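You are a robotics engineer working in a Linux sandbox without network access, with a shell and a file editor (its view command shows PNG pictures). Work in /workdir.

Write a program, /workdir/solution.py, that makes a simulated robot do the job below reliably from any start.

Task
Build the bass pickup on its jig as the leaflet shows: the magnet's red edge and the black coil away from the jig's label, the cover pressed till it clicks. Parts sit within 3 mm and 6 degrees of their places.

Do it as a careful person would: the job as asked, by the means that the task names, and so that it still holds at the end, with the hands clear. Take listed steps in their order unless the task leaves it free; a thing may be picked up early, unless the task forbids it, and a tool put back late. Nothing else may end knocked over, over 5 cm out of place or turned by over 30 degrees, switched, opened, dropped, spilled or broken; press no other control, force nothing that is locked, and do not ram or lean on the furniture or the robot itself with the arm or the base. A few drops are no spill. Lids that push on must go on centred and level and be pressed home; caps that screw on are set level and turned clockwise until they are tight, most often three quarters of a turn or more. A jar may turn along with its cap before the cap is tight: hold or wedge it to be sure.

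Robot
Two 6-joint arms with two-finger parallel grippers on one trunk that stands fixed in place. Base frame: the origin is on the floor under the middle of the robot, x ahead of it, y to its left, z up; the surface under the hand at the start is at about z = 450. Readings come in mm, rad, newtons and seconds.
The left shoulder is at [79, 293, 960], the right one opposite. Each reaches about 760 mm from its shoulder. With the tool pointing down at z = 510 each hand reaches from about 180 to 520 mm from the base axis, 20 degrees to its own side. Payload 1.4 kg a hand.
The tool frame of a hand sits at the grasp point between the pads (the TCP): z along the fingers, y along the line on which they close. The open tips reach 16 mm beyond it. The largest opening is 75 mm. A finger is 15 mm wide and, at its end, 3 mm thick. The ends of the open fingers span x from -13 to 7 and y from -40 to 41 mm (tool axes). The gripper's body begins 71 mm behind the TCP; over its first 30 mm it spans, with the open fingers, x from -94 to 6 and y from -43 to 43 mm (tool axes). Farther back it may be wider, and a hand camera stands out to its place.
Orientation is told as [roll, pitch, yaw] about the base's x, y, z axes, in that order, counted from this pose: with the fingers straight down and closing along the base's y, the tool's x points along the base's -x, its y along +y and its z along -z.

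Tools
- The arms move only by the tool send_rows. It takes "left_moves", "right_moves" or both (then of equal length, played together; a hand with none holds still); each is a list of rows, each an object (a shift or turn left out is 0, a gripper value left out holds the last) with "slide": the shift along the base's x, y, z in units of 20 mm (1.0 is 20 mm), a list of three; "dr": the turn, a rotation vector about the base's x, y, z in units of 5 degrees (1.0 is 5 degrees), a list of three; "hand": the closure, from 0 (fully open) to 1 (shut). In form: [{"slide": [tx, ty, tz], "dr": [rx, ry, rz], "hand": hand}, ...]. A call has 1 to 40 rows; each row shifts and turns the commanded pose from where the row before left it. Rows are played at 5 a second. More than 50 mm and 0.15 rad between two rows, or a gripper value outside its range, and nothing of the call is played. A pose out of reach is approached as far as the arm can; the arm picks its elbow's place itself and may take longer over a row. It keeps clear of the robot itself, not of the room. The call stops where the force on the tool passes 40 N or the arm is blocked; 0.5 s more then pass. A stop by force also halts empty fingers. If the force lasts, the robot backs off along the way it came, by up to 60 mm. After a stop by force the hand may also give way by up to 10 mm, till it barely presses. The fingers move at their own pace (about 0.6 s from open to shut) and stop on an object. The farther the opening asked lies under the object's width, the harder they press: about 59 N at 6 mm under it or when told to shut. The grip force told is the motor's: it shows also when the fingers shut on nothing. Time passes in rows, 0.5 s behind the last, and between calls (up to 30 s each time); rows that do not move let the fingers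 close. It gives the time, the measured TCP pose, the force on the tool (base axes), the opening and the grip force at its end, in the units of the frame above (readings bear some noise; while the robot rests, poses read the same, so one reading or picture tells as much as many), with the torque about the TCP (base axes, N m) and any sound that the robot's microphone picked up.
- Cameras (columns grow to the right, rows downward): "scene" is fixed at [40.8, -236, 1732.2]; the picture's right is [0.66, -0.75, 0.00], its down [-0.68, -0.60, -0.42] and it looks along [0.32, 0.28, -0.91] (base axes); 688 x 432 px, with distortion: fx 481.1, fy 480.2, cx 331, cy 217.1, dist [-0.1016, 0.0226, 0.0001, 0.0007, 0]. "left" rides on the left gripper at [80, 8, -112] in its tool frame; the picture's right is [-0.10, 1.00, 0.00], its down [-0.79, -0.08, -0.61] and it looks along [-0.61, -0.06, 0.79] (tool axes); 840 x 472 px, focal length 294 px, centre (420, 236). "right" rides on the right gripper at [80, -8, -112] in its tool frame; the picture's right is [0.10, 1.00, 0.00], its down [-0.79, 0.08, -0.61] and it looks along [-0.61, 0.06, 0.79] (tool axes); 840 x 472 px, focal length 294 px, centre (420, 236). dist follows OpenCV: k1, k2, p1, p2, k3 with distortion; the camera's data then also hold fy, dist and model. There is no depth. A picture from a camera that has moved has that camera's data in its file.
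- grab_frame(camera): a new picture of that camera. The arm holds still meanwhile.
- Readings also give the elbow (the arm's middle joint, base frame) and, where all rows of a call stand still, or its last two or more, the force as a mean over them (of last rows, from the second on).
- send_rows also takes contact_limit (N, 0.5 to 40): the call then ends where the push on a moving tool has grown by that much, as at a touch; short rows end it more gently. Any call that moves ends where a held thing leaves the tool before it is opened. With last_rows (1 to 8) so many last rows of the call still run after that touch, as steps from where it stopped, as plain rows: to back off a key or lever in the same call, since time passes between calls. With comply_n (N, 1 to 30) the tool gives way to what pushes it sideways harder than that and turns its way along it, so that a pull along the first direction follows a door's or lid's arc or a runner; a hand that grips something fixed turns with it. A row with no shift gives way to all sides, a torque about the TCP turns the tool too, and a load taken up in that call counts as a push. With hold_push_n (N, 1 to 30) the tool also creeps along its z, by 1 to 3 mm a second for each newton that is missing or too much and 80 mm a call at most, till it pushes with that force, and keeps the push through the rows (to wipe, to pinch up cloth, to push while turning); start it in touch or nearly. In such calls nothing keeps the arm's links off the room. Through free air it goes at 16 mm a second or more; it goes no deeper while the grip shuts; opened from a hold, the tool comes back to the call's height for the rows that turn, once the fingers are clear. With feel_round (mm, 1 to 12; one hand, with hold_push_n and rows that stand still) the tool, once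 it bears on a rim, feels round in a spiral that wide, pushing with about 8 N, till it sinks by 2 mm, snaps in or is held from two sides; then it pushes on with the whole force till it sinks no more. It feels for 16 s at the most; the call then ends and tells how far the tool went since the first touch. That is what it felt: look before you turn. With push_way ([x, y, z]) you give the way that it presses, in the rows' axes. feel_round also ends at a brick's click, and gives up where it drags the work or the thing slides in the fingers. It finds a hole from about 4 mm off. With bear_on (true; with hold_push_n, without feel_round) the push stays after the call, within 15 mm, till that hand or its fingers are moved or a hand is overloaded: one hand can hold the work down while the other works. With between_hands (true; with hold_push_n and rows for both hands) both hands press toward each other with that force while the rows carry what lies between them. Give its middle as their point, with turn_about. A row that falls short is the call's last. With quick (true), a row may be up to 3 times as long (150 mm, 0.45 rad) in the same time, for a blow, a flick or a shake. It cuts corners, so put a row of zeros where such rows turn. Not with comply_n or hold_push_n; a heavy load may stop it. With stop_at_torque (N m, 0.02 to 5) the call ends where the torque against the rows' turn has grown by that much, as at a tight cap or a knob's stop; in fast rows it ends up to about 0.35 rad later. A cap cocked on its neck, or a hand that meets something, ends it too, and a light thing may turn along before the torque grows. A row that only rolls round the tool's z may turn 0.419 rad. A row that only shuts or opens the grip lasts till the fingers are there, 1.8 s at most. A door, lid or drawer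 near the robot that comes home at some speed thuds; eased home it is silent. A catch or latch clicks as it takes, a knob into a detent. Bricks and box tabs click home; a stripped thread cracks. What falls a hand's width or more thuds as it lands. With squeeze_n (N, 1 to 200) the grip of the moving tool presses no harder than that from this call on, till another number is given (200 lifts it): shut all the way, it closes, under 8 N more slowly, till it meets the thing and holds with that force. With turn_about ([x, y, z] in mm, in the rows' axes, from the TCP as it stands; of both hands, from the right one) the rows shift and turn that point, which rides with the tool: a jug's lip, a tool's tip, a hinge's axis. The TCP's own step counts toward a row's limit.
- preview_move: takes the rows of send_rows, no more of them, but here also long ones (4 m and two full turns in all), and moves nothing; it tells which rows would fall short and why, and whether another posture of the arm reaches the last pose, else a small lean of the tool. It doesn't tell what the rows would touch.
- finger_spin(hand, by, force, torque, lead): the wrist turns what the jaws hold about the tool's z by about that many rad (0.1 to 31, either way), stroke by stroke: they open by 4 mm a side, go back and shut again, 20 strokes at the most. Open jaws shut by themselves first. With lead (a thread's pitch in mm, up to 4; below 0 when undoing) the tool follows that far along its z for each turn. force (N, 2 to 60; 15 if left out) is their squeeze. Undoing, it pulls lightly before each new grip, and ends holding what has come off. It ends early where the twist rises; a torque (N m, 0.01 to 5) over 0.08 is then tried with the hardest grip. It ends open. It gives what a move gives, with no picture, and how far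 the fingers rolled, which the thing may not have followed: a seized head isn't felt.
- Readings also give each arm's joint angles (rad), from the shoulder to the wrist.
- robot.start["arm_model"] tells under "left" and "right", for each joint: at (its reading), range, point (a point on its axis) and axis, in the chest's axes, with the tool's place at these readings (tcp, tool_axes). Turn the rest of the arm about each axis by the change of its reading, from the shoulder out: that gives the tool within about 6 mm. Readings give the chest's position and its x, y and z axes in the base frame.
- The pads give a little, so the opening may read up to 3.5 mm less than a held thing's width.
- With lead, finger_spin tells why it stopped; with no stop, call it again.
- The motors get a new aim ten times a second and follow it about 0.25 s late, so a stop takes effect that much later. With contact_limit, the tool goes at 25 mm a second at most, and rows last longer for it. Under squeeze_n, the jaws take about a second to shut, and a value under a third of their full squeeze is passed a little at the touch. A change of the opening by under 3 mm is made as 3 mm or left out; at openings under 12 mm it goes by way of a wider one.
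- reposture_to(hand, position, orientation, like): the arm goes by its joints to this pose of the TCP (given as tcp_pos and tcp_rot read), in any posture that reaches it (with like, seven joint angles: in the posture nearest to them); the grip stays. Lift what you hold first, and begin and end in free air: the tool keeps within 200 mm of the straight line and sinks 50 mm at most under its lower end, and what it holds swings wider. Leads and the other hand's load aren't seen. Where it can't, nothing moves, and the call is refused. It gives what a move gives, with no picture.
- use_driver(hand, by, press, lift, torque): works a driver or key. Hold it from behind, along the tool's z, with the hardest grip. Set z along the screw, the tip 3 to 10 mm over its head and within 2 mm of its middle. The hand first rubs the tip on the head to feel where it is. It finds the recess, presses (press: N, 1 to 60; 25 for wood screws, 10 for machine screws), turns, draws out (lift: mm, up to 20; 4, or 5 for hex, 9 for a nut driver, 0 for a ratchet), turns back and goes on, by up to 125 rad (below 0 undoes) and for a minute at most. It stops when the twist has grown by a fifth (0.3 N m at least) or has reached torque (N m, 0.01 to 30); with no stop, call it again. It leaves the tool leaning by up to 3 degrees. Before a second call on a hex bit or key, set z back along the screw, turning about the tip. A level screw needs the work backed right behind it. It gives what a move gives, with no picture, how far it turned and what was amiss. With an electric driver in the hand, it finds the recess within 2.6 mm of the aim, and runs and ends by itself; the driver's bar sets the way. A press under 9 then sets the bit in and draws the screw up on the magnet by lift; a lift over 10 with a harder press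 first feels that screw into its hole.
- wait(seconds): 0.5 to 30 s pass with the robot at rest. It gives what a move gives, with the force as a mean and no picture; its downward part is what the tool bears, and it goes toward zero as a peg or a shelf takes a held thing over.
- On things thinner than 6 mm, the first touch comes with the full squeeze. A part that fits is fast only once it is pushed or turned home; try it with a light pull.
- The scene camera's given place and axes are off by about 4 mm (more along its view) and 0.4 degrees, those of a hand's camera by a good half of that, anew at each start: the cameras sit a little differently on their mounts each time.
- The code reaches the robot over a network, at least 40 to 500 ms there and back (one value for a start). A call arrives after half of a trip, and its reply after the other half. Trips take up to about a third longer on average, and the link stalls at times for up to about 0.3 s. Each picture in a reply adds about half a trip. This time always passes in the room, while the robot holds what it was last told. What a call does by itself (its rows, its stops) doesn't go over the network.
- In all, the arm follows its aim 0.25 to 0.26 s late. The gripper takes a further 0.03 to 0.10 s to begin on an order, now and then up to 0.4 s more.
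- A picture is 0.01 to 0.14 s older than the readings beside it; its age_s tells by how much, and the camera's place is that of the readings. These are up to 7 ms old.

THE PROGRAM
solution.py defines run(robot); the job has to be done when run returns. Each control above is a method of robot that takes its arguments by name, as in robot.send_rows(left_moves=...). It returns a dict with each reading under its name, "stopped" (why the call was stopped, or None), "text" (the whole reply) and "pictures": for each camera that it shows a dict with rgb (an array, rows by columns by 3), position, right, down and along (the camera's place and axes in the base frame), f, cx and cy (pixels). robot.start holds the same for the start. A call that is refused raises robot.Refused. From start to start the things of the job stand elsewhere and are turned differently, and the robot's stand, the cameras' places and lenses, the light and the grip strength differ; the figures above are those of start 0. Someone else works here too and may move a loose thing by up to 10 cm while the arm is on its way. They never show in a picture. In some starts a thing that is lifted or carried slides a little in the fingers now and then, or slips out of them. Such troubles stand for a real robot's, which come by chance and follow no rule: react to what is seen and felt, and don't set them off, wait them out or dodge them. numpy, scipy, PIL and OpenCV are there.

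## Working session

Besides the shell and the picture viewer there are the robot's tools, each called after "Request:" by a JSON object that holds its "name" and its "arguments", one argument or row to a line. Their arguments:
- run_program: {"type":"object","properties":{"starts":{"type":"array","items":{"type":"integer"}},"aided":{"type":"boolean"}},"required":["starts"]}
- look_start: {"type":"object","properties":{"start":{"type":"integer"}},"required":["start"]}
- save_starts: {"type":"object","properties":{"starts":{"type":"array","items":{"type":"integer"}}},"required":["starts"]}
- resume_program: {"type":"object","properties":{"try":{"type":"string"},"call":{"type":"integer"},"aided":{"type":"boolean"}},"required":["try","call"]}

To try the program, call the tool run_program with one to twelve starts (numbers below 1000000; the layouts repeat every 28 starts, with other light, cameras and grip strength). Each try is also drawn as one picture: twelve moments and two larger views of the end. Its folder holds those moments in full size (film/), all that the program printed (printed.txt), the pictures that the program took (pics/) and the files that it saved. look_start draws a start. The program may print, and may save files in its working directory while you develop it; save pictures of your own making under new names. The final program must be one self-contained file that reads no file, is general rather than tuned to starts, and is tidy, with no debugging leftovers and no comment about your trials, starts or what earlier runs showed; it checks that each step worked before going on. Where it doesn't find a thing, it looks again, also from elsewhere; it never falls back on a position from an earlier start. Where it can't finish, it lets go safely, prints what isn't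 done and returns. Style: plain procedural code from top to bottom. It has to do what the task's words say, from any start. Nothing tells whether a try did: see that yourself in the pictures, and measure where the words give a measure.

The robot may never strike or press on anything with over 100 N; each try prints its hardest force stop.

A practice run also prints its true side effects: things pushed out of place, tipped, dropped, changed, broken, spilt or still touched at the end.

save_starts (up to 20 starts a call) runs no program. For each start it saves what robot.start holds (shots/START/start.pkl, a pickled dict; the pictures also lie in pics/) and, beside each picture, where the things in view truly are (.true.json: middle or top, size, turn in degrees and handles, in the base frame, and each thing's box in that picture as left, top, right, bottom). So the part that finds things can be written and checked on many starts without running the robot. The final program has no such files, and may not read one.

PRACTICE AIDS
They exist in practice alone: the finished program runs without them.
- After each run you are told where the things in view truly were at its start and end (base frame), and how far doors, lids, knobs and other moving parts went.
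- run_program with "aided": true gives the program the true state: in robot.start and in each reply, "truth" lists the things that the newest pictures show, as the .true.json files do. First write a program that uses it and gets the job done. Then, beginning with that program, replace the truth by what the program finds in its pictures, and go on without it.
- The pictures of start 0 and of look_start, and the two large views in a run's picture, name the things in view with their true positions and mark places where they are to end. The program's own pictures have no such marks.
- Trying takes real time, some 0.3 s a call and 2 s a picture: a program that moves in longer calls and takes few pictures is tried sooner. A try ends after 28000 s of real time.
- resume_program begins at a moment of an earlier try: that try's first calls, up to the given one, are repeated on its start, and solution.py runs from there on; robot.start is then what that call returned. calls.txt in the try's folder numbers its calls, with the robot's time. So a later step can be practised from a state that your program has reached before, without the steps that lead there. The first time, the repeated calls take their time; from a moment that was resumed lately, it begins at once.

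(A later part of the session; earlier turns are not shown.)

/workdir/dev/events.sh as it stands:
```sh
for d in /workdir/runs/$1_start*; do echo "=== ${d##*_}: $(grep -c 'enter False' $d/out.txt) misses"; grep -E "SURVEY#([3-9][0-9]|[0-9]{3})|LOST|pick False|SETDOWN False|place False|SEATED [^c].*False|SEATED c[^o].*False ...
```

Request:
{"name": "run_program", "arguments": {
  "starts": [0,2,5,6,8,11,13,14,17,20,23,25]
}}

```text
start 0: the program ran to its end; ended at 1802 s after 711 calls; force stops 0; side effects: none; picture: runs/039_start0/film.png
truly, at the start (base frame, mm): base plate middle [266.0, 125.0, 755.0], turned 70.0 degrees; bar magnet middle [562.0, -219.0, 744.0], turned 142.0 degrees; black coil middle [372.0, -180.0, 746.0], turned 70.0 degrees; cream coil middle [327.0, -34.0, 746.0], turned -12.0 degrees; pole piece middle [282.0, -116.0, 752.0], turned -86.0 degrees; pole piece middle [457.0, -139.0, 752.0], turned 16.0 degrees; pole piece middle [350.0, 69.0, 752.0], turned -130.0 degrees; pole piece middle [545.0, 206.0, 752.0], turned -77.0 degrees; pole piece middle [538.0, -133.0, 752.0], turned -82.0 degrees; pole piece middle [568.0, 157.0, 752.0], turned 148.0 degrees; pole piece middle [369.0, 14.0, 752.0], turned 178.0 degrees; pole piece middle [476.0, 3.0, 752.0], turned -59.0 degrees; mounting ring middle [557.0, -12.0, 745.0], turned 68.0 degrees; pickup cover middle [265.0, -212.0, 751.0], turned -48.0 degrees; pointer knob middle [362.0, 327.0, 749.0], turned -70.0 degrees; pointer knob middle [428.0, 327.0, 749.0], turned -125.0 degrees
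truly, at the end (base frame, mm): base plate middle [422.0, -35.0, 765.0], turned 90.0 degrees; bar magnet middle [422.0, -35.0, 762.0], turned -90.0 degrees; black coil middle [434.0, -35.0, 772.0], turned 90.0 degrees; cream coil middle [410.0, -35.0, 772.0], turned 90.0 degrees; pole piece middle [434.0, -6.0, 771.0], turned -179.0 degrees; pole piece middle [457.0, -139.0, 752.0], turned 16.0 degrees; pole piece middle [379.0, 48.0, 761.0], turned -22.0 degrees; pole piece middle [434.0, -44.0, 771.0], turned -134.0 degrees; pole piece middle [538.0, -133.0, 752.0], turned -82.0 degrees; pole piece middle [568.0, 157.0, 752.0], turned 148.0 degrees; pole piece middle [434.0, -25.0, 771.0], turned -120.0 degrees; pole piece middle [476.0, 3.0, 752.0], turned -59.0 degrees; mounting ring middle [557.0, -12.0, 745.0], turned 68.0 degrees; pickup cover middle [265.0, -212.0, 751.0], turned -48.0 degrees; fuse cap middle [333.0, 400.0, 753.0], turned -90.0 degrees; pilot lens middle [273.0, 400.0, 750.0], turned -90.0 degrees
real 3130 cpu 521 MB 355 seated 7 surveys 6 misses 0 lost 4

start 2: the program ran to its end; ended at 1964 s after 938 calls; force stops 0; side effects: none; picture: runs/039_start2/film.png
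truly, at the start (base frame, mm): base plate middle [325.0, 243.0, 749.0], turned 46.0 degrees; bar magnet middle [414.0, -133.0, 744.0], turned -96.0 degrees; black coil middle [574.0, -46.0, 746.0], turned 130.0 degrees; cream coil middle [505.0, -129.0, 746.0], turned 14.0 degrees; pole piece middle [385.0, 67.0, 752.0], turned -13.0 degrees; pole piece middle [528.0, 62.0, 752.0], turned 52.0 degrees; pole piece middle [591.0, 330.0, 752.0], turned -177.0 degrees; pole piece middle [326.0, 74.0, 752.0], turned 162.0 degrees; pole piece middle [524.0, 155.0, 752.0], turned -77.0 degrees; pole piece middle [562.0, 343.0, 752.0], turned -117.0 degrees; pole piece middle [404.0, 3.0, 752.0], turned -32.0 degrees; pole piece middle [499.0, -35.0, 752.0], turned 104.0 degrees; mounting ring middle [616.0, 116.0, 745.0], turned 77.0 degrees; pickup cover middle [327.0, -43.0, 751.0], turned 121.0 degrees; pointer knob middle [412.0, 426.0, 749.0], turned -70.0 degrees; pointer knob middle [478.0, 427.0, 749.0], turned -125.0 degrees
truly, at the end (base frame, mm): base plate middle [474.0, 65.0, 765.0], turned -90.0 degrees; bar magnet middle [473.0, 65.0, 762.0], turned -90.0 degrees; black coil middle [486.0, 66.0, 772.0], turned 90.0 degrees; cream coil middle [462.0, 66.0, 772.0], turned 90.0 degrees; pole piece middle [385.0, 67.0, 752.0], turned -13.0 degrees; pole piece middle [528.0, 62.0, 752.0], turned 52.0 degrees; pole piece middle [486.0, 56.0, 771.0], turned -4.0 degrees; pole piece middle [486.0, 94.0, 771.0], turned 63.0 degrees; pole piece middle [486.0, 76.0, 771.0], turned 152.0 degrees; pole piece middle [649.0, 325.0, 745.0], turned -131.0 degrees; pole piece middle [404.0, 3.0, 752.0], turned -32.0 degrees; pole piece middle [499.0, -35.0, 752.0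], turned 104.0 degrees; mounting ring middle [616.0, 116.0, 745.0], turned 77.0 degrees; pickup cover middle [327.0, -43.0, 751.0], turned 121.0 degrees; pointer knob middle [412.0, 426.0, 749.0], turned -70.0 degrees; valve shield middle [448.0, 500.0, 769.0], turned -90.0 degrees
real 3404 cpu 546 MB 359 seated 7 surveys 6 misses 8 lost 3

start 5: the program ran to its end; ended at 1241 s after 611 calls; force stops 0; side effects: none; picture: runs/039_start5/film.png
truly, at the start (base frame, mm): base plate middle [343.0, 105.0, 757.0], turned -90.0 degrees; bar magnet middle [324.0, -171.0, 744.0], turned -83.0 degrees; black coil middle [666.0, -18.0, 746.0], turned 101.0 degrees; cream coil middle [406.0, -121.0, 746.0], turned 147.0 degrees; pole piece middle [481.0, 116.0, 752.0], turned 163.0 degrees; pole piece middle [557.0, 266.0, 752.0], turned -20.0 degrees; pole piece middle [620.0, -135.0, 752.0], turned 17.0 degrees; pole piece middle [409.0, 249.0, 752.0], turned 82.0 degrees; pole piece middle [497.0, -82.0, 752.0], turned 59.0 degrees; pole piece middle [633.0, 129.0, 752.0], turned 80.0 degrees; pole piece middle [516.0, 244.0, 752.0], turned 71.0 degrees; pole piece middle [392.0, 213.0, 752.0], turned -64.0 degrees; mounting ring middle [584.0, 36.0, 745.0], turned -88.0 degrees; pickup cover middle [296.0, -57.0, 751.0], turned -81.0 degrees; pilot lens middle [323.0, 450.0, 750.0], turned -90.0 degrees; fuse cap middle [383.0, 450.0, 753.0], turned -90.0 degrees
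truly, at the end (base frame, mm): base plate middle [472.0, 15.0, 765.0], turned -90.0 degrees; black coil middle [484.0, 15.0, 772.0], turned 90.0 degrees; cream coil middle [460.0, 15.0, 772.0], turned -90.0 degrees; pole piece middle [484.0, 44.0, 771.0], turned 161.0 degrees; pole piece middle [557.0, 266.0, 752.0], turned -20.0 degrees; pole piece middle [620.0, -135.0, 752.0], turned 17.0 degrees; pole piece middle [412.0, 249.0, 752.0], turned 82.0 degrees; pole piece middle [497.0, -82.0, 752.0], turned 59.0 degrees; pole piece middle [484.0, 6.0, 771.0], turned 51.0 degrees; pole piece middle [484.0, 25.0, 771.0], turned 58.0 degrees; pole piece middle [463.0, 14.0, 783.0], turned -5.0 degrees; mounting ring middle [584.0, 36.0, 745.0], turned -88.0 degrees; pickup cover middle [296.0, -57.0, 751.0], turned -81.0 degrees; pilot lens middle [323.0, 450.0, 750.0], turned -90.0 degrees; fuse cap middle [383.0, 450.0, 753.0], turned -90.0 degrees; valve shield middle [448.0, 450.0, 769.0], turned -90.0 degrees
real 2171 cpu 282 MB 360 seated 7 surveys 4 misses 0 lost 3

start 6: the program ran to its end; ended at 1336 s after 595 calls; force stops 0; side effects: none; picture: runs/039_start6/film.png
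truly, at the start (base frame, mm): base plate middle [280.0, 78.0, 757.0], turned -63.0 degrees; bar magnet middle [282.0, -234.0, 744.0], turned -177.0 degrees; black coil middle [508.0, -232.0, 746.0], turned -149.0 degrees; cream coil middle [546.0, -95.0, 746.0], turned -175.0 degrees; pole piece middle [368.0, -132.0, 752.0], turned -139.0 degrees; pole piece middle [626.0, 119.0, 752.0], turned -89.0 degrees; pole piece middle [273.0, -18.0, 752.0], turned 115.0 degrees; pole piece middle [406.0, 258.0, 752.0], turned 6.0 degrees; pole piece middle [422.0, -170.0, 752.0], turned -127.0 degrees; pole piece middle [594.0, 200.0, 752.0], turned -49.0 degrees; pole piece middle [409.0, -126.0, 752.0], turned 17.0 degrees; pole piece middle [563.0, -139.0, 752.0], turned 11.0 degrees; mounting ring middle [570.0, 3.0, 745.0], turned 147.0 degrees; pickup cover middle [266.0, -105.0, 751.0], turned -95.0 degrees; pointer knob middle [362.0, 327.0, 749.0], turned -70.0 degrees; pointer knob middle [428.0, 327.0, 749.0], turned -125.0 degrees
truly, at the end (base frame, mm): base plate middle [423.0, -35.0, 765.0], turned -90.0 degrees; bar magnet middle [423.0, -35.0, 762.0], turned -90.0 degrees; black coil middle [434.0, -34.0, 772.0], turned -90.0 degrees; cream coil middle [411.0, -35.0, 772.0], turned -90.0 degrees; pole piece middle [368.0, -132.0, 752.0], turned -139.0 degrees; pole piece middle [434.0, -25.0, 771.0], turned -106.0 degrees; pole piece middle [434.0, -5.0, 771.0], turned 117.0 degrees; pole piece middle [406.0, 258.0, 752.0], turned 6.0 degrees; pole piece middle [449.0, -154.0, 745.0], turned -60.0 degrees; pole piece middle [435.0, -44.0, 771.0], turned -16.0 degrees; pole piece middle [409.0, -126.0, 752.0], turned 17.0 degrees; pole piece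 middle [563.0, -139.0, 752.0], turned 11.0 degrees; mounting ring middle [570.0, 3.0, 745.0], turned 147.0 degrees; pickup cover middle [266.0, -105.0, 751.0], turned -95.0 degrees; pointer knob middle [428.0, 327.0, 749.0], turned -125.0 degrees; valve shield middle [530.0, 400.0, 769.0], turned -90.0 degrees
real 2216 cpu 326 MB 355 seated 7 surveys 4 misses 0 lost 3

start 8: the program ran to its end; ended at 1427 s after 617 calls; force stops 0; side effects: none; picture: runs/039_start8/film.png
truly, at the start (base frame, mm): base plate middle [243.0, 105.0, 757.0], turned -90.0 degrees; bar magnet middle [356.0, -100.0, 744.0], turned 167.0 degrees; black coil middle [216.0, -196.0, 746.0], turned -133.0 degrees; cream coil middle [441.0, -155.0, 746.0], turned 167.0 degrees; pole piece middle [288.0, 275.0, 752.0], turned 143.0 degrees; pole piece middle [470.0, 0.0, 752.0], turned -162.0 degrees; pole piece middle [372.0, 114.0, 752.0], turned -14.0 degrees; pole piece middle [490.0, -98.0, 752.0], turned -15.0 degrees; pole piece middle [428.0, -10.0, 752.0], turned 36.0 degrees; pole piece middle [578.0, 88.0, 752.0], turned -163.0 degrees; pole piece middle [436.0, 93.0, 752.0], turned -66.0 degrees; mounting ring middle [535.0, -3.0, 745.0], turned 87.0 degrees; pickup cover middle [239.0, -68.0, 751.0], turned 101.0 degrees; pointer knob middle [312.0, 377.0, 749.0], turned -70.0 degrees; pointer knob middle [378.0, 377.0, 749.0], turned -125.0 degrees; pointer knob middle [444.0, 376.0, 749.0], turned -50.0 degrees
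truly, at the end (base frame, mm): base plate middle [372.0, 14.0, 765.0], turned -90.0 degrees; bar magnet middle [372.0, 14.0, 762.0], turned -90.0 degrees; black coil middle [384.0, 14.0, 772.0], turned -90.0 degrees; cream coil middle [360.0, 14.0, 772.0], turned -90.0 degrees; pole piece middle [385.0, 4.0, 771.0], turned -75.0 degrees; pole piece middle [384.0, 42.0, 771.0], turned -11.0 degrees; pole piece middle [416.0, 90.0, 761.0], turned 7.0 degrees; pole piece middle [490.0, -98.0, 752.0], turned -15.0 degrees; pole piece middle [428.0, -10.0, 752.0], turned 36.0 degrees; pole piece middle [384.0, 23.0, 771.0], turned -136.0 degrees; pole piece middle [436.0, 93.0, 752.0], turned -66.0 degrees; mounting ring middle [535.0, -3.0, 745.0], turned 87.0 degrees; pickup cover middle [239.0, -68.0, 751.0], turned 101.0 degrees; valve shield middle [348.0, 450.0, 769.0], turned -90.0 degrees; fuse cap middle [283.0, 450.0, 753.0], turned -90.0 degrees; pilot lens middle [223.0, 450.0, 750.0], turned -90.0 degrees
real 2674 cpu 414 MB 356 seated 7 surveys 5 misses 0 lost 3

start 11: the program ran to its end; ended at 1381 s after 606 calls; force stops 0; side effects: none; picture: runs/039_start11/film.png
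truly, at the start (base frame, mm): base plate middle [355.0, 105.0, 755.0], turned 10.0 degrees; bar magnet middle [524.0, -91.0, 744.0], turned -9.0 degrees; black coil middle [632.0, -109.0, 746.0], turned -73.0 degrees; cream coil middle [328.0, -143.0, 746.0], turned 10.0 degrees; pole piece middle [419.0, 312.0, 752.0], turned -96.0 degrees; pole piece middle [644.0, 225.0, 752.0], turned -69.0 degrees; pole piece middle [323.0, 235.0, 752.0], turned -163.0 degrees; pole piece middle [547.0, 155.0, 752.0], turned 18.0 degrees; pole piece middle [637.0, 170.0, 752.0], turned 26.0 degrees; pole piece middle [375.0, 215.0, 752.0], turned -112.0 degrees; pole piece middle [646.0, 126.0, 752.0], turned 178.0 degrees; pole piece middle [539.0, 323.0, 752.0], turned 20.0 degrees; mounting ring middle [600.0, 48.0, 745.0], turned 159.0 degrees; pickup cover middle [363.0, -44.0, 751.0], turned 93.0 degrees; pointer knob middle [412.0, 426.0, 749.0], turned -70.0 degrees; pointer knob middle [478.0, 427.0, 749.0], turned -125.0 degrees
truly, at the end (base frame, mm): base plate middle [472.0, 65.0, 765.0], turned -90.0 degrees; black coil middle [484.0, 65.0, 772.0], turned -91.0 degrees; cream coil middle [460.0, 65.0, 772.0], turned 90.0 degrees; pole piece middle [419.0, 312.0, 752.0], turned -96.0 degrees; pole piece middle [644.0, 225.0, 752.0], turned -69.0 degrees; pole piece middle [323.0, 235.0, 752.0], turned -163.0 degrees; pole piece middle [547.0, 155.0, 752.0], turned 18.0 degrees; pole piece middle [531.0, 99.0, 745.0], turned 122.0 degrees; pole piece middle [375.0, 215.0, 752.0], turned -112.0 degrees; pole piece middle [646.0, 126.0, 752.0], turned 178.0 degrees; pole piece middle [485.0, 93.0, 771.0], turned -61.0 degrees; mounting ring middle [603.0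, 47.0, 745.0], turned 158.0 degrees; pickup cover middle [363.0, -44.0, 751.0], turned 93.0 degrees; pointer knob middle [412.0, 426.0, 749.0], turned -70.0 degrees; pilot lens middle [323.0, 500.0, 750.0], turned -90.0 degrees; fuse cap middle [383.0, 500.0, 753.0], turned -90.0 degrees
real 2796 cpu 429 MB 354 seated 5 surveys 5 misses 0 lost 2  JOB['setbacks']>3: raise SystemExit('capped')
                                                         ^^^^^^^^^^^^^^^^^^^^^^^^^^
SystemExit: capped

start 13: the program ran to its end; ended at 1566 s after 643 calls; force stops 0; side effects: none; picture: runs/039_start13/film.png
truly, at the start (base frame, mm): base plate middle [371.0, -51.0, 749.0], turned -47.0 degrees; bar magnet middle [313.0, -175.0, 744.0], turned 71.0 degrees; black coil middle [507.0, -185.0, 746.0], turned 171.0 degrees; cream coil middle [389.0, -219.0, 746.0], turned -44.0 degrees; pole piece middle [294.0, 57.0, 752.0], turned 98.0 degrees; pole piece middle [344.0, 145.0, 752.0], turned 104.0 degrees; pole piece middle [592.0, -79.0, 752.0], turned -22.0 degrees; pole piece middle [343.0, 225.0, 752.0], turned -30.0 degrees; pole piece middle [673.0, 57.0, 752.0], turned -37.0 degrees; pole piece middle [392.0, 53.0, 752.0], turned 129.0 degrees; pole piece middle [344.0, 188.0, 752.0], turned 60.0 degrees; pole piece middle [511.0, -131.0, 752.0], turned -122.0 degrees; mounting ring middle [568.0, 14.0, 745.0], turned -88.0 degrees; pickup cover middle [627.0, -157.0, 751.0], turned -166.0 degrees; pointer knob middle [412.0, 326.0, 749.0], turned -70.0 degrees; pointer knob middle [478.0, 327.0, 749.0], turned -125.0 degrees
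truly, at the end (base frame, mm): base plate middle [472.0, -35.0, 765.0], turned 90.0 degrees; black coil middle [484.0, -35.0, 772.0], turned -90.0 degrees; cream coil middle [460.0, -35.0, 772.0], turned 90.0 degrees; pole piece middle [467.0, 1.0, 783.0], turned 150.0 degrees; pole piece middle [344.0, 145.0, 752.0], turned 104.0 degrees; pole piece middle [492.0, -55.0, 783.0], turned -80.0 degrees; pole piece middle [343.0, 225.0, 752.0], turned -30.0 degrees; pole piece middle [484.0, -25.0, 771.0], turned 176.0 degrees; pole piece middle [484.0, -6.0, 771.0], turned -94.0 degrees; pole piece middle [344.0, 188.0, 752.0], turned 60.0 degrees; pole piece middle [484.0, -44.0, 771.0], turned 58.0 degrees; mounting ring middle [568.0, 14.0, 745.0], turned -88.0 degrees; pickup cover middle [627.0, -157.0, 751.0], turned -166.0 degrees; pilot lens middle [323.0, 400.0, 750.0], turned -90.0 degrees; fuse cap middle [383.0, 400.0, 753.0], turned -90.0 degrees; valve shield middle [448.0, 400.0, 769.0], turned -90.0 degrees
real 2736 cpu 378 MB 358 seated 7 surveys 4 misses 0 lost 3

start 14: the program ran to its end; ended at 1778 s after 883 calls; force stops 0; side effects: none; picture: runs/039_start14/film.png
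truly, at the start (base frame, mm): base plate middle [307.0, 182.0, 757.0], turned -49.0 degrees; bar magnet middle [346.0, -112.0, 744.0], turned 152.0 degrees; black coil middle [638.0, -108.0, 746.0], turned 93.0 degrees; cream coil middle [525.0, 160.0, 746.0], turned 168.0 degrees; pole piece middle [316.0, 368.0, 752.0], turned -75.0 degrees; pole piece middle [363.0, -9.0, 752.0], turned 59.0 degrees; pole piece middle [432.0, -115.0, 752.0], turned 82.0 degrees; pole piece middle [322.0, 40.0, 752.0], turned 169.0 degrees; pole piece middle [382.0, 319.0, 752.0], turned -56.0 degrees; pole piece middle [521.0, -140.0, 752.0], turned -160.0 degrees; pole piece middle [409.0, 162.0, 752.0], turned -144.0 degrees; pole piece middle [379.0, 379.0, 752.0], turned -83.0 degrees; mounting ring middle [536.0, 20.0, 745.0], turned -58.0 degrees; pickup cover middle [246.0, -44.0, 751.0], turned 76.0 degrees; pointer knob middle [362.0, 427.0, 749.0], turned -70.0 degrees; pointer knob middle [428.0, 428.0, 749.0], turned -125.0 degrees
truly, at the end (base frame, mm): base plate middle [422.0, 65.0, 765.0], turned -90.0 degrees; black coil middle [434.0, 65.0, 772.0], turned 90.0 degrees; cream coil middle [410.0, 66.0, 772.0], turned 90.0 degrees; pole piece middle [316.0, 368.0, 752.0], turned -75.0 degrees; pole piece middle [417.0, 51.0, 783.0], turned 66.0 degrees; pole piece middle [432.0, -115.0, 752.0], turned 82.0 degrees; pole piece middle [435.0, 75.0, 771.0], turned -143.0 degrees; pole piece middle [434.0, 55.0, 771.0], turned -165.0 degrees; pole piece middle [434.0, 94.0, 771.0], turned 94.0 degrees; pole piece middle [420.0, 188.0, 745.0], turned -73.0 degrees; pole piece middle [379.0, 379.0, 752.0], turned -83.0 degrees; mounting ring middle [536.0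, 20.0, 745.0], turned -58.0 degrees; pickup cover middle [246.0, -44.0, 751.0], turned 76.0 degrees; pilot lens middle [273.0, 500.0, 750.0], turned -90.0 degrees; fuse cap middle [333.0, 500.0, 753.0], turned -90.0 degrees; pointer knob middle [362.0, 427.0, 749.0], turned -70.0 degrees
real 3420 cpu 501 MB 352 seated 7 surveys 5 misses 6 lost 3

start 17: the program ran to its end; ended at 1712 s after 685 calls; force stops 0; side effects: none; picture: runs/039_start17/film.png
truly, at the start (base frame, mm): base plate middle [302.0, 245.0, 749.0], turned 61.0 degrees; bar magnet middle [485.0, -172.0, 744.0], turned 84.0 degrees; black coil middle [267.0, -189.0, 746.0], turned 150.0 degrees; cream coil middle [373.0, -153.0, 746.0], turned -8.0 degrees; pole piece middle [345.0, 110.0, 752.0], turned 19.0 degrees; pole piece middle [250.0, 80.0, 752.0], turned 77.0 degrees; pole piece middle [512.0, -78.0, 752.0], turned -38.0 degrees; pole piece middle [602.0, 185.0, 752.0], turned 154.0 degrees; pole piece middle [252.0, -22.0, 752.0], turned 177.0 degrees; pole piece middle [542.0, -51.0, 752.0], turned 111.0 degrees; pole piece middle [388.0, 312.0, 752.0], turned -103.0 degrees; pole piece middle [459.0, 259.0, 752.0], turned 12.0 degrees; mounting ring middle [547.0, 19.0, 745.0], turned 8.0 degrees; pickup cover middle [327.0, -2.0, 751.0], turned -62.0 degrees; pointer knob middle [362.0, 377.0, 749.0], turned -70.0 degrees; pointer knob middle [428.0, 377.0, 749.0], turned -125.0 degrees
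truly, at the end (base frame, mm): base plate middle [422.0, 15.0, 765.0], turned -90.0 degrees; black coil middle [434.0, 15.0, 772.0], turned -90.0 degrees; cream coil middle [410.0, 15.0, 772.0], turned 90.0 degrees; pole piece middle [435.0, 25.0, 771.0], turned -117.0 degrees; pole piece middle [434.0, 43.0, 771.0], turned -42.0 degrees; pole piece middle [407.0, 13.0, 783.0], turned 135.0 degrees; pole piece middle [434.0, 6.0, 771.0], turned 109.0 degrees; pole piece middle [333.0, 14.0, 768.0], turned 50.0 degrees; pole piece middle [463.0, -1.0, 761.0], turned 88.0 degrees; pole piece middle [388.0, 312.0, 752.0], turned -103.0 degrees; pole piece middle [459.0, 259.0, 752.0], turned 12.0 degrees; mounting ring middle [547.0, 19.0, 745.0], turned 8.0 degrees; pickup cover middle [327.0, -2.0, 751.0], turned -62.0 degrees; pilot lens middle [273.0, 450.0, 750.0], turned -90.0 degrees; fuse cap middle [333.0, 450.0, 753.0], turned -90.0 degrees; valve shield middle [398.0, 450.0, 769.0], turned -90.0 degrees
real 3109 cpu 427 MB 357 seated 7 surveys 5 misses 1 lost 3

start 20: the program ran to its end; ended at 2192 s after 1351 calls; force stops 0; side effects: none; picture: runs/039_start20/film.png
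truly, at the start (base frame, mm): base plate middle [371.0, 164.0, 749.0], turned -89.0 degrees; bar magnet middle [384.0, -68.0, 744.0], turned -4.0 degrees; black coil middle [639.0, -215.0, 746.0], turned 18.0 degrees; cream coil middle [528.0, -238.0, 746.0], turned -157.0 degrees; pole piece middle [417.0, -102.0, 752.0], turned -150.0 degrees; pole piece middle [433.0, -176.0, 752.0], turned -85.0 degrees; pole piece middle [575.0, 104.0, 756.0], turned -143.0 degrees; pole piece middle [470.0, -176.0, 752.0], turned 48.0 degrees; pole piece middle [326.0, -89.0, 752.0], turned -169.0 degrees; pole piece middle [301.0, -48.0, 752.0], turned 76.0 degrees; pole piece middle [287.0, 80.0, 752.0], turned 107.0 degrees; pole piece middle [521.0, 171.0, 752.0], turned 80.0 degrees; mounting ring middle [597.0, -54.0, 745.0], turned -40.0 degrees; pickup cover middle [328.0, -210.0, 751.0], turned 168.0 degrees; pointer knob middle [412.0, 276.0, 749.0], turned -70.0 degrees; pilot lens middle [323.0, 350.0, 750.0], turned -90.0 degrees
truly, at the end (base frame, mm): base plate middle [472.0, -85.0, 765.0], turned -90.0 degrees; black coil middle [484.0, -85.0, 772.0], turned 90.0 degrees; cream coil middle [460.0, -85.0, 772.0], turned -90.0 degrees; pole piece middle [417.0, -102.0, 752.0], turned -150.0 degrees; pole piece middle [433.0, -176.0, 752.0], turned -85.0 degrees; pole piece middle [485.0, -75.0, 783.0], turned -1.0 degrees; pole piece middle [470.0, -176.0, 752.0], turned 48.0 degrees; pole piece middle [326.0, -89.0, 752.0], turned -169.0 degrees; pole piece middle [484.0, -56.0, 771.0], turned 0.0 degrees; pole piece middle [468.0, -78.0, 783.0], turned 55.0 degrees; pole piece middle [484.0, -94.0, 771.0], turned 154.0 degrees; mounting ring middle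 [597.0, -54.0, 745.0], turned -40.0 degrees; pickup cover middle [328.0, -210.0, 751.0], turned 168.0 degrees; pilot lens middle [323.0, 350.0, 750.0], turned -90.0 degrees; fuse cap middle [383.0, 350.0, 753.0], turned -90.0 degrees; valve shield middle [448.0, 350.0, 769.0], turned -90.0 degrees
real 4268 cpu 552 MB 354 seated 7 surveys 5 misses 13 lost 3

start 23: the program ran to its end; ended at 1953 s after 1125 calls; force stops 0; side effects: none; picture: runs/039_start23/film.png
truly, at the start (base frame, mm): base plate middle [344.0, 271.0, 749.0], turned 172.0 degrees; bar magnet middle [691.0, -208.0, 744.0], turned 34.0 degrees; black coil middle [572.0, -169.0, 746.0], turned 59.0 degrees; cream coil middle [335.0, -120.0, 746.0], turned -12.0 degrees; pole piece middle [555.0, 117.0, 752.0], turned -85.0 degrees; pole piece middle [512.0, -92.0, 752.0], turned -59.0 degrees; pole piece middle [398.0, -6.0, 752.0], turned 122.0 degrees; pole piece middle [394.0, 49.0, 752.0], turned 179.0 degrees; pole piece middle [369.0, 166.0, 752.0], turned 82.0 degrees; pole piece middle [261.0, 68.0, 752.0], turned 154.0 degrees; pole piece middle [433.0, -136.0, 752.0], turned 144.0 degrees; pole piece middle [523.0, 247.0, 752.0], turned -60.0 degrees; mounting ring middle [615.0, -2.0, 745.0], turned 69.0 degrees; pickup cover middle [312.0, -18.0, 751.0], turned 108.0 degrees; pointer knob middle [412.0, 377.0, 749.0], turned -70.0 degrees; pointer knob middle [478.0, 378.0, 749.0], turned -125.0 degrees
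truly, at the end (base frame, mm): base plate middle [473.0, 16.0, 765.0], turned 90.0 degrees; bar magnet middle [473.0, 16.0, 762.0], turned -90.0 degrees; black coil middle [484.0, 16.0, 772.0], turned 90.0 degrees; cream coil middle [461.0, 16.0, 772.0], turned 90.0 degrees; pole piece middle [555.0, 117.0, 752.0], turned -85.0 degrees; pole piece middle [512.0, -92.0, 752.0], turned -59.0 degrees; pole piece middle [490.0, 18.0, 783.0], turned 109.0 degrees; pole piece middle [394.0, 49.0, 752.0], turned 179.0 degrees; pole piece middle [485.0, 6.0, 771.0], turned -75.0 degrees; pole piece middle [485.0, 44.0, 771.0], turned 90.0 degrees; pole piece middle [433.0, -136.0, 752.0], turned 144.0 degrees; pole piece middle [484.0, 25.0, 771.0], turned -15.0 degrees; mounting ring middle [615.0, -2.0, 745.0], turned 69.0 degrees; pickup cover middle [313.0, -20.0, 751.0], turned 106.0 degrees; pilot lens middle [323.0, 450.0, 750.0], turned -90.0 degrees; fuse cap middle [383.0, 450.0, 753.0], turned -90.0 degrees
real 3878 cpu 578 MB 355 seated 7 surveys 5 misses 7 lost 3

start 25: the program ran to its end; ended at 1280 s after 556 calls; force stops 0; side effects: none; picture: runs/039_start25/film.png
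truly, at the start (base frame, mm): base plate middle [243.0, 105.0, 757.0], turned -90.0 degrees; bar magnet middle [287.0, -172.0, 744.0], turned 68.0 degrees; black coil middle [536.0, -144.0, 746.0], turned 118.0 degrees; cream coil middle [391.0, -163.0, 746.0], turned 102.0 degrees; pole piece middle [244.0, 12.0, 752.0], turned 11.0 degrees; pole piece middle [222.0, 241.0, 752.0], turned 89.0 degrees; pole piece middle [519.0, 114.0, 752.0], turned 52.0 degrees; pole piece middle [191.0, 129.0, 752.0], turned -69.0 degrees; pole piece middle [504.0, 142.0, 752.0], turned 19.0 degrees; pole piece middle [352.0, 257.0, 752.0], turned -93.0 degrees; pole piece middle [230.0, -158.0, 752.0], turned 132.0 degrees; pole piece middle [520.0, 237.0, 752.0], turned 130.0 degrees; mounting ring middle [470.0, 7.0, 745.0], turned -102.0 degrees; pickup cover middle [295.0, -70.0, 751.0], turned -91.0 degrees; pointer knob middle [378.0, 377.0, 749.0], turned -125.0 degrees; pointer knob middle [312.0, 377.0, 749.0], turned -70.0 degrees
truly, at the end (base frame, mm): base plate middle [372.0, 15.0, 765.0], turned -90.0 degrees; bar magnet middle [372.0, 16.0, 762.0], turned -90.0 degrees; black coil middle [385.0, 16.0, 772.0], turned 90.0 degrees; cream coil middle [360.0, 15.0, 772.0], turned 90.0 degrees; pole piece middle [385.0, 25.0, 771.0], turned -48.0 degrees; pole piece middle [222.0, 241.0, 752.0], turned 89.0 degrees; pole piece middle [519.0, 114.0, 752.0], turned 52.0 degrees; pole piece middle [385.0, 7.0, 771.0], turned -44.0 degrees; pole piece middle [385.0, 44.0, 771.0], turned 87.0 degrees; pole piece middle [361.0, -5.0, 783.0], turned -178.0 degrees; pole piece middle [520.0, 237.0, 752.0], turned 130.0 degrees; mounting ring middle [475.0, 2.0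, 745.0], turned -104.0 degrees; pickup cover middle [295.0, -70.0, 751.0], turned -91.0 degrees; valve shield middle [348.0, 450.0, 769.0], turned -90.0 degrees; fuse cap middle [283.0, 450.0, 753.0], turned -90.0 degrees; pilot lens middle [223.0, 450.0, 750.0], turned -90.0 degrees
real 2225 cpu 327 MB 353 seated 7 surveys 4 misses 0 lost 3
```

```bash
cd /workdir; for d in runs/039_start*; do echo "=== ${d##*_}: $(grep -c 'enter False' $d/out.txt) misses"; grep -E "SURVEY#([3-9][0-9]|[0-9]{3})|LOST|pick False|SETDOWN|SEATED pole|at place|PLAN.*(EDGE|none|FALLEN)|RECOVER|press False|  red flipped" $d/out.txt | awk '$1>400' | sed 's/pole [0-9]:0.[345][0-9] //g; s/pole [0-9]://g; s/True//; s/rest:[0-9.]* //; s/cover:[0-9.]* //; s/ring:[0-9.]* //; s/skew 0.00//; s/SEATED pole in hole/SEAT/; s/of the black coil//' | awk '/SEAT /{print $1,$2,$3,($4=="False"?$4:"");next}{print}' | cut -c1-110; done
```

```text
=== start0: 0 misses
  512  LOST pole 1 0.00 [350.54 -25.49 797.03] 5
  657 SURVEY#107  0.38^
  657 PLAN pole 8 FALLEN right 3.40 (340,-38) yaw22 lean50 tip [ 0.  0. 14.]  open 28
757 SEAT 1 
  802  LOST pole 1 0.00 [423.57   0.26 798.95] 5
  948 SURVEY#151  0.15^
  948 PLAN pole 7 FALLEN right 6.69 (307,41) yaw104 lean39 tip [-1.  0. 20.]  open 28
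 1009  LOST pole 7 0.00 [300.84  69.14 745.16] 1
 1009  pick False open 0.00 off 
 1162 SURVEY#184  0.27
1285 SEAT 2 
 1326  LOST pole 2 0.00 [456.13  56.32 795.86] 5
 1468 SURVEY#233  0.28^
 1505 PLAN pole 5 FALLEN left 3.17 (450,91) yaw-41 lean52 tip [ 0.  0. 14.]  open 22
 1533  pick False open 21.70 off 
 1683 SURVEY#267  0.18^
 1720 PLAN pole 5 FALLEN left 3.54 (452,90) yaw-42 lean47 tip [ 0.  0. 14.]  open 28
1790 SEAT 3 
=== start11: 0 misses
  430  SETDOWN  18 [295. -50. 740.] (295,-6) yaw-90 lean50
  513  LOST pole 1 0.00 [526.84 230.74 792.24] 5
  643 SURVEY#108  0.60 0.33^
  678 PLAN pole 8 FALLEN left 4.23 (537,330) yaw60 lean45 tip [ 0.  0. 14.]  open 28
758 SEAT 1 
  825  LOST pole 1 0.00 [488.9   89.45 793.75] 5
  956 SURVEY#161  0.19^
  992 PLAN pole 7 FALLEN left 18.39 (534,115) yaw34 lean32 tip [-0.  0. 13.]  open 22
 1004  pick False open 21.80 off 
 1137 SURVEY#191  0.60 0.08^
 1172 PLAN pole 7 FALLEN left 17.05 (538,118) yaw38 lean39 tip [-1.  0.  6.]  open 17
 1184  pick False open 16.60 off 
 1319 SURVEY#221  -0.05^
 1355 PLAN pole 7 FALLEN left 13.63 (536,115) yaw42 lean29 tip [-0.  0. 13.]  open 22
 1371  pick False open 21.50 off 
=== start13: 0 misses
  597  LOST pole 1 0.00 [477.04 -10.47 796.61] 5
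  746 SURVEY#109  0.42
857 SEAT 1 
  931  SETDOWN  26 [ 320. -100.  740.] (314,-90) yaw-60 lean45
  972  LOST pole 2 0.00 [446.65 -37.83 797.58] 5
 1123 SURVEY#162  0.40^
 1123 PLAN pole 6 FALLEN right 10.45 (364,-64) yaw9 lean49 tip [-1.  0. 20.]  open 28
1253 SEAT 2 
 1295  LOST pole 1 0.00 [478.77 -45.38 795.67] 5
 1443 SURVEY#212  0.44
1555 SEAT 3 
=== start14: 6 misses
  404  SETDOWN  21 [ 445. -175.  740.] (425,-175) yaw-0 lean45
  509  LOST pole 1 0.00 [422.72 131.88 796.03] 2
  637 SURVEY#103  0.27^
  637 PLAN pole 8 FALLEN none
724 SEAT 1 
  766  LOST pole 2 0.00 [434.74  70.83 793.88] 5
  892 SURVEY#144  0.20^
  892 PLAN pole 6 FALLEN none
992 SEAT 2 
 1025  LOST pole 2 0.00 [387.31 298.21 796.15] 1
 1151 SURVEY#191  0.27^ 0.14^ 0.02^
 1186 PLAN pole 4 FALLEN left 2.71 (362,295) yaw45 lean48 tip [ 0.  0. 14.]  open 22
 1236  pick False open 21.80 off 
 1369 SURVEY#224  0.25^ 0.05^
 1405 PLAN pole 4 FALLEN left 4.05 (359,294) yaw43 lean47 tip [ 0.  0. 14.]  open 22
 1709  SETDOWN  26 [270. 300. 740.] (270,311) yaw90 lean-40
1768 SEAT 3 
=== start17: 1 misses
  542  LOST pole 1 0.00 [340.68  41.89 796.59] 5
  687 SURVEY#102  0.39
791 SEAT 1 
  855  LOST pole 2 0.00 [429.09  25.81 793.94] 5
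 1004 SURVEY#146  0.13^ 0.13^
 1041 PLAN pole 6 FALLEN left 5.89 (514,71) yaw-2 lean39 tip [-1.  0. 20.]  open 22
 1059  pick False open 21.40 off 
 1209 SURVEY#178  0.13^
 1209 PLAN pole 6 FALLEN none
1358 SEAT 2 
 1404  LOST pole 2 0.00 [427.07   5.73 790.88] 5
 1553 SURVEY#224  0.37
1702 SEAT 3 
=== start2: 8 misses
  495  LOST pole 1 0.00 [431.2   80.2  797.36] 5
  623 SURVEY#109  0.30^
  659 PLAN pole 8 FALLEN left 6.60 (407,73) yaw4 lean57 tip [-1.  0. 20.]  open 22
722 SEAT 1 
  762  LOST pole 1 0.00 [477.09 136.19 793.57] 5
  890 SURVEY#156  0.34^ 0.17^
  926 PLAN pole 6 FALLEN left 11.03 (524,157) yaw-17 lean44 tip [-0.  0. 13.]  open 28
 1138  SETDOWN  26 [326.25 310.83 744.8 ] (315,291) yaw60 lean39
 1138 PLAN pole 6 FALLEN left 3.35 (313,288) yaw60 lean50 tip [ 0.  0. 14.]  open 28
1235 SEAT 2 
 1268  LOST pole 1 0.00 [542.08 232.27 791.64] 5
 1398 SURVEY#237  0.31^ 0.27^
 1433 PLAN pole 5 FALLEN left 3.52 (556,342) yaw34 lean47 tip [ 0.  0. 14.]  open 22
 1438  pick False open 21.10 off 
 1568 SURVEY#266  0.34^ 0.26^
 1604 PLAN pole 5 FALLEN left 5.10 (622,340) yaw-40 lean51 tip [-1.  0. 20.]  open 22
 1680  pick False open 22.10 off 
 1814 SURVEY#305  0.30^ 0.26^
 1849 PLAN pole 5 FALLEN left 14.66 (500,163) yaw82 lean-15 tip [ 2.  0. 12.]  open 43
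 1894  SETDOWN  26 [326.25 310.83 744.8 ] (325,297) yaw-30 lean-15
 1894 PLAN pole 5 FALLEN left 3.80 (313,288) yaw60 lean50 tip [ 0.  0. 14.]  open 22
1953 SEAT 3 
=== start20: 13 misses
  492  LOST pole 1 0.00 [488.64 -59.16 796.01] 5
  621 SURVEY#105  0.44
709 SEAT 1 
  745  LOST pole 2 0.00 [541.81   7.04 795.03] 5
  870 SURVEY#147  0.18^
  905 PLAN pole 6 FALLEN left 13.56 (579,77) yaw4 lean39 tip [-1.  0. 20.]  open 22
967 SEAT 2 
  995  LOST pole 1 0.00 [516.59 144.87 794.31] 2
 1117 SURVEY#194  0.40^
 1117 PLAN pole 5 FALLEN right 4.22 (501,157) yaw18 lean51 tip [ 0.  0. 14.]  open 22
 1218  pick False open 21.80 off 
 1354 SURVEY#231  0.30^
 1354 PLAN pole 5 FALLEN right 4.60 (501,157) yaw20 lean51 tip [ 0.  0. 14.]  open 28
 1792  SETDOWN  26 [ 470. -300.  740.] (470,-311) yaw-90 lean-40
 2106  SETDOWN  26 [ 470. -300.  740.] (470,-300) yaw-90 lean-0
2183 SEAT 3 
=== start23: 7 misses
  548  LOST pole 1 0.00 [389.72  38.78 800.59] 5
  668 SURVEY#128  0.37^
  704 PLAN pole 8 FALLEN left 14.85 (344,46) yaw-119 lean20 tip [ 1.  2. 12.]  open 43
  759  pick False open 42.90 off 
  888 SURVEY#163  0.27^
  924 PLAN pole 8 FALLEN left 14.57 (344,48) yaw-116 lean25 tip [ 1.  2. 12.]  open 43
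 1000  SETDOWN  26 [376.25 289.17 744.8 ] (362,295) yaw30 lean25
 1000 PLAN pole 8 FALLEN left 4.14 (363,312) yaw-60 lean50 tip [ 0.  0. 14.]  open 28
1063 SEAT 1 
 1098  LOST pole 1 0.00 [493.69 211.52 797.37] 3
 1221 SURVEY#217  0.34^
 1256 PLAN pole 7 FALLEN left 13.52 (488,257) yaw-77 lean52 tip [-1.  0. 20.]  open 28
1331 SEAT 2 
 1363  LOST pole 1 0.00 [488.25   8.55 798.25] 5
 1486 SURVEY#264  0.13^
 1486 PLAN pole 6 FALLEN none
 1879  SETDOWN  26 [370. 300. 740.] (370,304) yaw90 lean-10
 1879 PLAN pole 6 FALLEN none
1944 SEAT 3 
=== start25: 0 misses
  477  LOST pole 1 0.00 [382.77  19.81 797.84] 5
  614 SURVEY#99  0.49
712 SEAT 1 
  750  LOST pole 2 0.00 [224.21 129.5  796.87] 2
  881 SURVEY#142  0.47
974 SEAT 2 
 1015  LOST pole 2 0.00 [403.09  54.09 793.69] 5
 1150 SURVEY#186  0.37^
 1185 PLAN pole 4 FALLEN left 7.08 (441,93) yaw-81 lean47 tip [-1.  0. 20.]  open 17
1269 SEAT 3 
=== start5: 0 misses
  409  SETDOWN  26 [345. 275. 740.] (328,246) yaw60 lean50
  512  LOST pole 1 0.00 [482.62  31.52 797.84] 5
  633 SURVEY#106  0.50
718 SEAT 1 
  743  LOST pole 2 0.00 [457.19 175.97 797.06] 4
  865 SURVEY#147  0.53
950 SEAT 2 
  988  LOST pole 2 0.00 [477.24   2.03 795.34] 5
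 1109 SURVEY#188  0.51
1232 SEAT 3 
=== start6: 0 misses
  466  LOST pole 1 0.00 [425.26  -5.2  797.5 ] 5
  605 SURVEY#101  0.44^
  642 PLAN pole 8 FALLEN left 3.87 (331,56) yaw-91 lean49 tip [ 0.  0. 14.]  open 22
720 SEAT 1 
  752  LOST pole 1 0.00 [503.83 142.94 792.15] 5
  887 SURVEY#150  0.45
1015 SEAT 2 
 1054  LOST pole 2 0.00 [ 407.24 -161.23  795.64] 1
 1195 SURVEY#198  0.37^ 0.34^
 1231 PLAN pole 5 FALLEN left 4.38 (529,160) yaw-52 lean51 tip [ 0.  0. 14.]  open 22
1324 SEAT 3 
=== start8: 0 misses
  458  LOST pole 1 0.00 [398.28  38.82 796.93] 4
  592 SURVEY#95  0.46
689 SEAT 1 
  720  LOST pole 2 0.00 [540.21  58.38 791.03] 3
  850 SURVEY#138  0.34^
  850 PLAN pole 6 FALLEN right 8.99 (584,87) yaw51 lean47 tip [-0.  0. 20.]  open 28
  886  pick False open 28.10 off 
 1023 SURVEY#167  0.40^ 0.18^
 1058 PLAN pole 6 FALLEN left 9.92 (518,131) yaw34 lean35 tip [-0.  0. 20.]  open 22
1145 SEAT 2 
 1179  LOST pole 1 0.00 [374.68  81.64 797.61] 5
 1309 SURVEY#217  0.37^ 0.14^
 1309 PLAN pole 5 FALLEN right 4.90 (370,125) yaw-9 lean47 tip [ 0.  0. 14.]  open 17
1418 SEAT 3 
```

```bash
cd /workdir; f(){ echo "== $1"; awk -v a=$2 -v b=$3 '$1>=a && $1<=b' runs/039_start$1/out.txt | grep -v -E "built|SURVEY" | cut -c1-135 | tail -${4:-8}; }; f 11 990 1004; f 11 1170 1184; f 11 1350 1371; f 0 1505 1533; f 14 1186 1236 6; f 17 1041 1059; f 2 1433 1438; f 2 1604 1680 6; f 20 1117 1218 8; f 8 850 886; f 23 704 759 6
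```

```text
== 11
  992 PLAN pole 7 FALLEN left 18.39 (534,115) yaw34 lean32 tip [-0.  0. 13.] skew 0.00 open 22
  998   look#162 dtool [ 0.3 -0.7  0.1] score 0.46 moved [ 0.7  0.1 -0.  -1.2 -0.1 -0. ]
 1004   look#163 dtool [-0.2  0.  -0.3] score 0.00 moved [-0.  0. -0.  0.  0. -0.]
 1004  pick False open 21.80 off 
== 11
 1172 PLAN pole 7 FALLEN left 17.05 (538,118) yaw38 lean39 tip [-1.  0.  6.] skew 0.00 open 17
 1178   look#192 dtool [ 0.3 -0.5 -0.1] score 0.64 moved [2.3 1.8 1.6 2.6 1.2 0. ]
 1184   look#193 dtool [ 0.6 -0.4 -0.8] score 0.00 moved [ 0. -0.  0. -0.  0.  0.]
 1184  pick False open 16.60 off 
== 11
 1355 PLAN pole 7 FALLEN left 13.63 (536,115) yaw42 lean29 tip [-0.  0. 13.] skew 0.00 open 22
 1360   look#222 dtool [ 0.1 -0.3 -0.5] score 0.47 moved [-0.3  1.1 -0.   3.5 -0.8 -0. ]
 1366   look#223 dtool [ 0.3 -0.1 -0. ] score 0.61 moved [-0.1  0.3  0.  -0.1  0.9  0. ] | 0 miss 1.4 high 2.1 tilt 1.0
 1371   look#224 dtool [-0.   0.2  0.2] score 0.00 moved [ 0.  0.  0. -0. -0.  0.]
 1371  pick False open 21.50 off 
== 0
 1505 PLAN pole 5 FALLEN left 3.17 (450,91) yaw-41 lean52 tip [ 0.  0. 14.] skew 0.00 open 22
 1511   look#234 dtool [-0.8  0.8 -0.8] score 0.46 moved [-1.1 -0.2  0.2  0.1 -4.4  0. ]
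 1518   look#235 dtool [-0.2 -0.9 -0.5] score 0.68 moved [-1.6  0.5 -0.   2.1  2.3 -0. ] | 0 miss 4.7 high 0.8 tilt 2.0
 1521   look#236 dtool [ 0.4  0.3 -0.3] score 0.52 moved [-0.8  0.2 -0.  -0.1  1.7 -0. ] | 1 miss 1.7 high 4.2 tilt 4.5
 1525   look#237 dtool [-0.3 -0.8  0.6] score 0.72 moved [-0.8 -0.2  0.1  0.3  1.9 -0. ] | 2 miss 2.3 high -3.0 tilt 2.0
 1528   look#238 dtool [0.2 0.1 0.1] score 0.65 moved [-0.5 -1.3 -0.  -3.5  0.9  0. ] | 3 miss 1.8 high -2.3 tilt 2.9
 1533   look#239 dtool [ 0.   0.4 -0.4] score 0.00 moved [ 0.  0.  0.  0. -0.  0.]
 1533  pick False open 21.70 off 
== 14
 1213   dip False 0.53 [1.06 0.38 0.2 ] [-5.2, -2.6, 4.3]
 1213   look#195 dtool [ 0.2  0.  -0.3] score 0.75 moved [ 0.2  0.4 -0.1  0.9  0.1 -0. ] | 1 miss 2.3 high 1.6 tilt 3.1
 1225   dip False 0.56 [ 0.12 -0.23 -0.15] [-5.8, -2.4, 3.6]
 1225   look#196 dtool [-0.5  0.2  0.2] score 0.70 moved [ 0.1  0.2 -0.2  0.5 -0.3  0. ] | 2 miss 2.1 high 1.7 tilt 3.4
 1236   dip False 0.67 [0.27 0.11 0.2 ] [-5.3, -4.7, 4.6]
 1236  pick False open 21.80 off 
== 17
 1041 PLAN pole 6 FALLEN left 5.89 (514,71) yaw-2 lean39 tip [-1.  0. 20.] skew 0.00 open 22
 1047   look#147 dtool [-0.1 -0.9 -0. ] score 0.22 moved [-0.6  0.8 -0.1 -2.5 -2.1  0. ]
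 1053   look#148 dtool [-0.1  0.3 -0.1] score 0.18 moved [-0.5  2.   0.3 -4.8 -0.8  0. ] | 0 miss 4.0 high 2.2 tilt 2.1
 1056   look#149 dtool [ 0.3 -0.1 -0. ] score 0.16 moved [ 0.   0.7 -0.  -0.3 -0.7 -0. ] | 1 miss 6.3 high 2.1 tilt 2.6
 1059   look#150 dtool [-0.1 -0.1 -0.1] score 0.15 moved [ 0. -0.  0.  0.  0.  0.]
 1059  pick False open 21.40 off 
== 2
 1433 PLAN pole 5 FALLEN left 3.52 (556,342) yaw34 lean47 tip [ 0.  0. 14.] skew 0.00 open 22
 1438   look#238 dtool [-0.2 -0.4 -0.2] score 0.01 moved [ 0.  0.  0. -0. -0. -0.]
 1438  pick False open 21.10 off 
== 2
 1654   look#275 dtool [0.1 0.  0.1] score 0.60 moved [ 0.1  0.4 -0.2  0.4  0.1  0. ] | 5 miss 3.0 high 2.1 tilt 2.2
 1666   dip False 1.08 [-0.01  1.17  0.03] [-1.1, -0.3, 1.8]
 1666   look#276 dtool [ 0.1 -0.1  0.1] score 0.69 moved [ 0.  -0.4  0.  -0.   0.1 -0. ] | 6 miss 3.8 high 2.0 tilt 2.0
 1668   look#277 dtool [-0.1  0.  -0. ] score 0.64 moved [-0.1  0.   0.  -0.  -0.1  0. ] | 7 miss 3.4 high 2.4 tilt 2.2
 1680   dip False 1.37 [ 0.68  0.05 -0.4 ] [1.3, -0.1, 1.7]
 1680  pick False open 22.10 off 
== 20
 1180   look#200 dtool [ 0.2  0.5 -0.3] score 0.80 moved [-1.   0.8 -0.3 -0.2  2.   0. ] | 0 miss 2.7 high 0.9 tilt 1.8
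 1181   look#201 dtool [ 0.8  1.4 -0.7] score 0.80 moved [-0.4  0.   0.1  1.   0.1 -0. ] | 1 miss 1.2 high 3.8 tilt 2.7
 1193   dip False 2.76 [-1.79  1.6  -0.77] [-2.3, -1.4, -0.1]
 1193   look#202 dtool [-1.4 -0.1  0.9] score 0.80 moved [ 0.5  2.2 -0.3  0.5 -0.4 -0. ] | 2 miss 1.4 high 3.2 tilt 2.5
 1206   dip False 2.24 [ 0.43 -0.21  0.13] [-0.6, 0.7, 0.8]
 1206   look#203 dtool [ 0.3  0.4 -0.4] score 0.83 moved [ 0.   0.4  0.   1.1  0.2 -0. ] | 3 miss 1.7 high 3.3 tilt 2.6
 1218   dip False 2.28 [ 0.11  0.09 -0.11] [0.8, 0.7, 1.0]
 1218  pick False open 21.80 off 
== 8
  850 PLAN pole 6 FALLEN right 8.99 (584,87) yaw51 lean47 tip [-0.  0. 20.] skew 0.00 open 28
  886   look#139 dtool [-1.3  0.2  0.2] score 0.09 moved [0. 0. 0. 0. 0. 0.]
  886  pick False open 28.10 off 
== 23
  736   dip False 1.86 [-0.03 -0.07  0.24] [-0.6, 0.5, 2.2]
  736   look#134 dtool [0.2 0.  0.2] score 0.74 moved [ 0.1 -0.1 -0.  -0.4 -0.4  0. ] | 1 miss 1.7 high 2.9 tilt 0.9
  747   dip False 1.89 [0.63 0.57 0.  ] [0.0, -1.3, 1.8]
  747   look#135 dtool [-0.8 -0.2  0.3] score 0.76 moved [ 0.1 -0.1  0.  -0.6 -0.6  0. ] | 2 miss 2.0 high 2.9 tilt 1.5
  759   dip False 1.89 [-0.5  -0.72 -0.  ] [-0.6, 0.4, 1.9]
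  759  pick False open 42.90 off 
```

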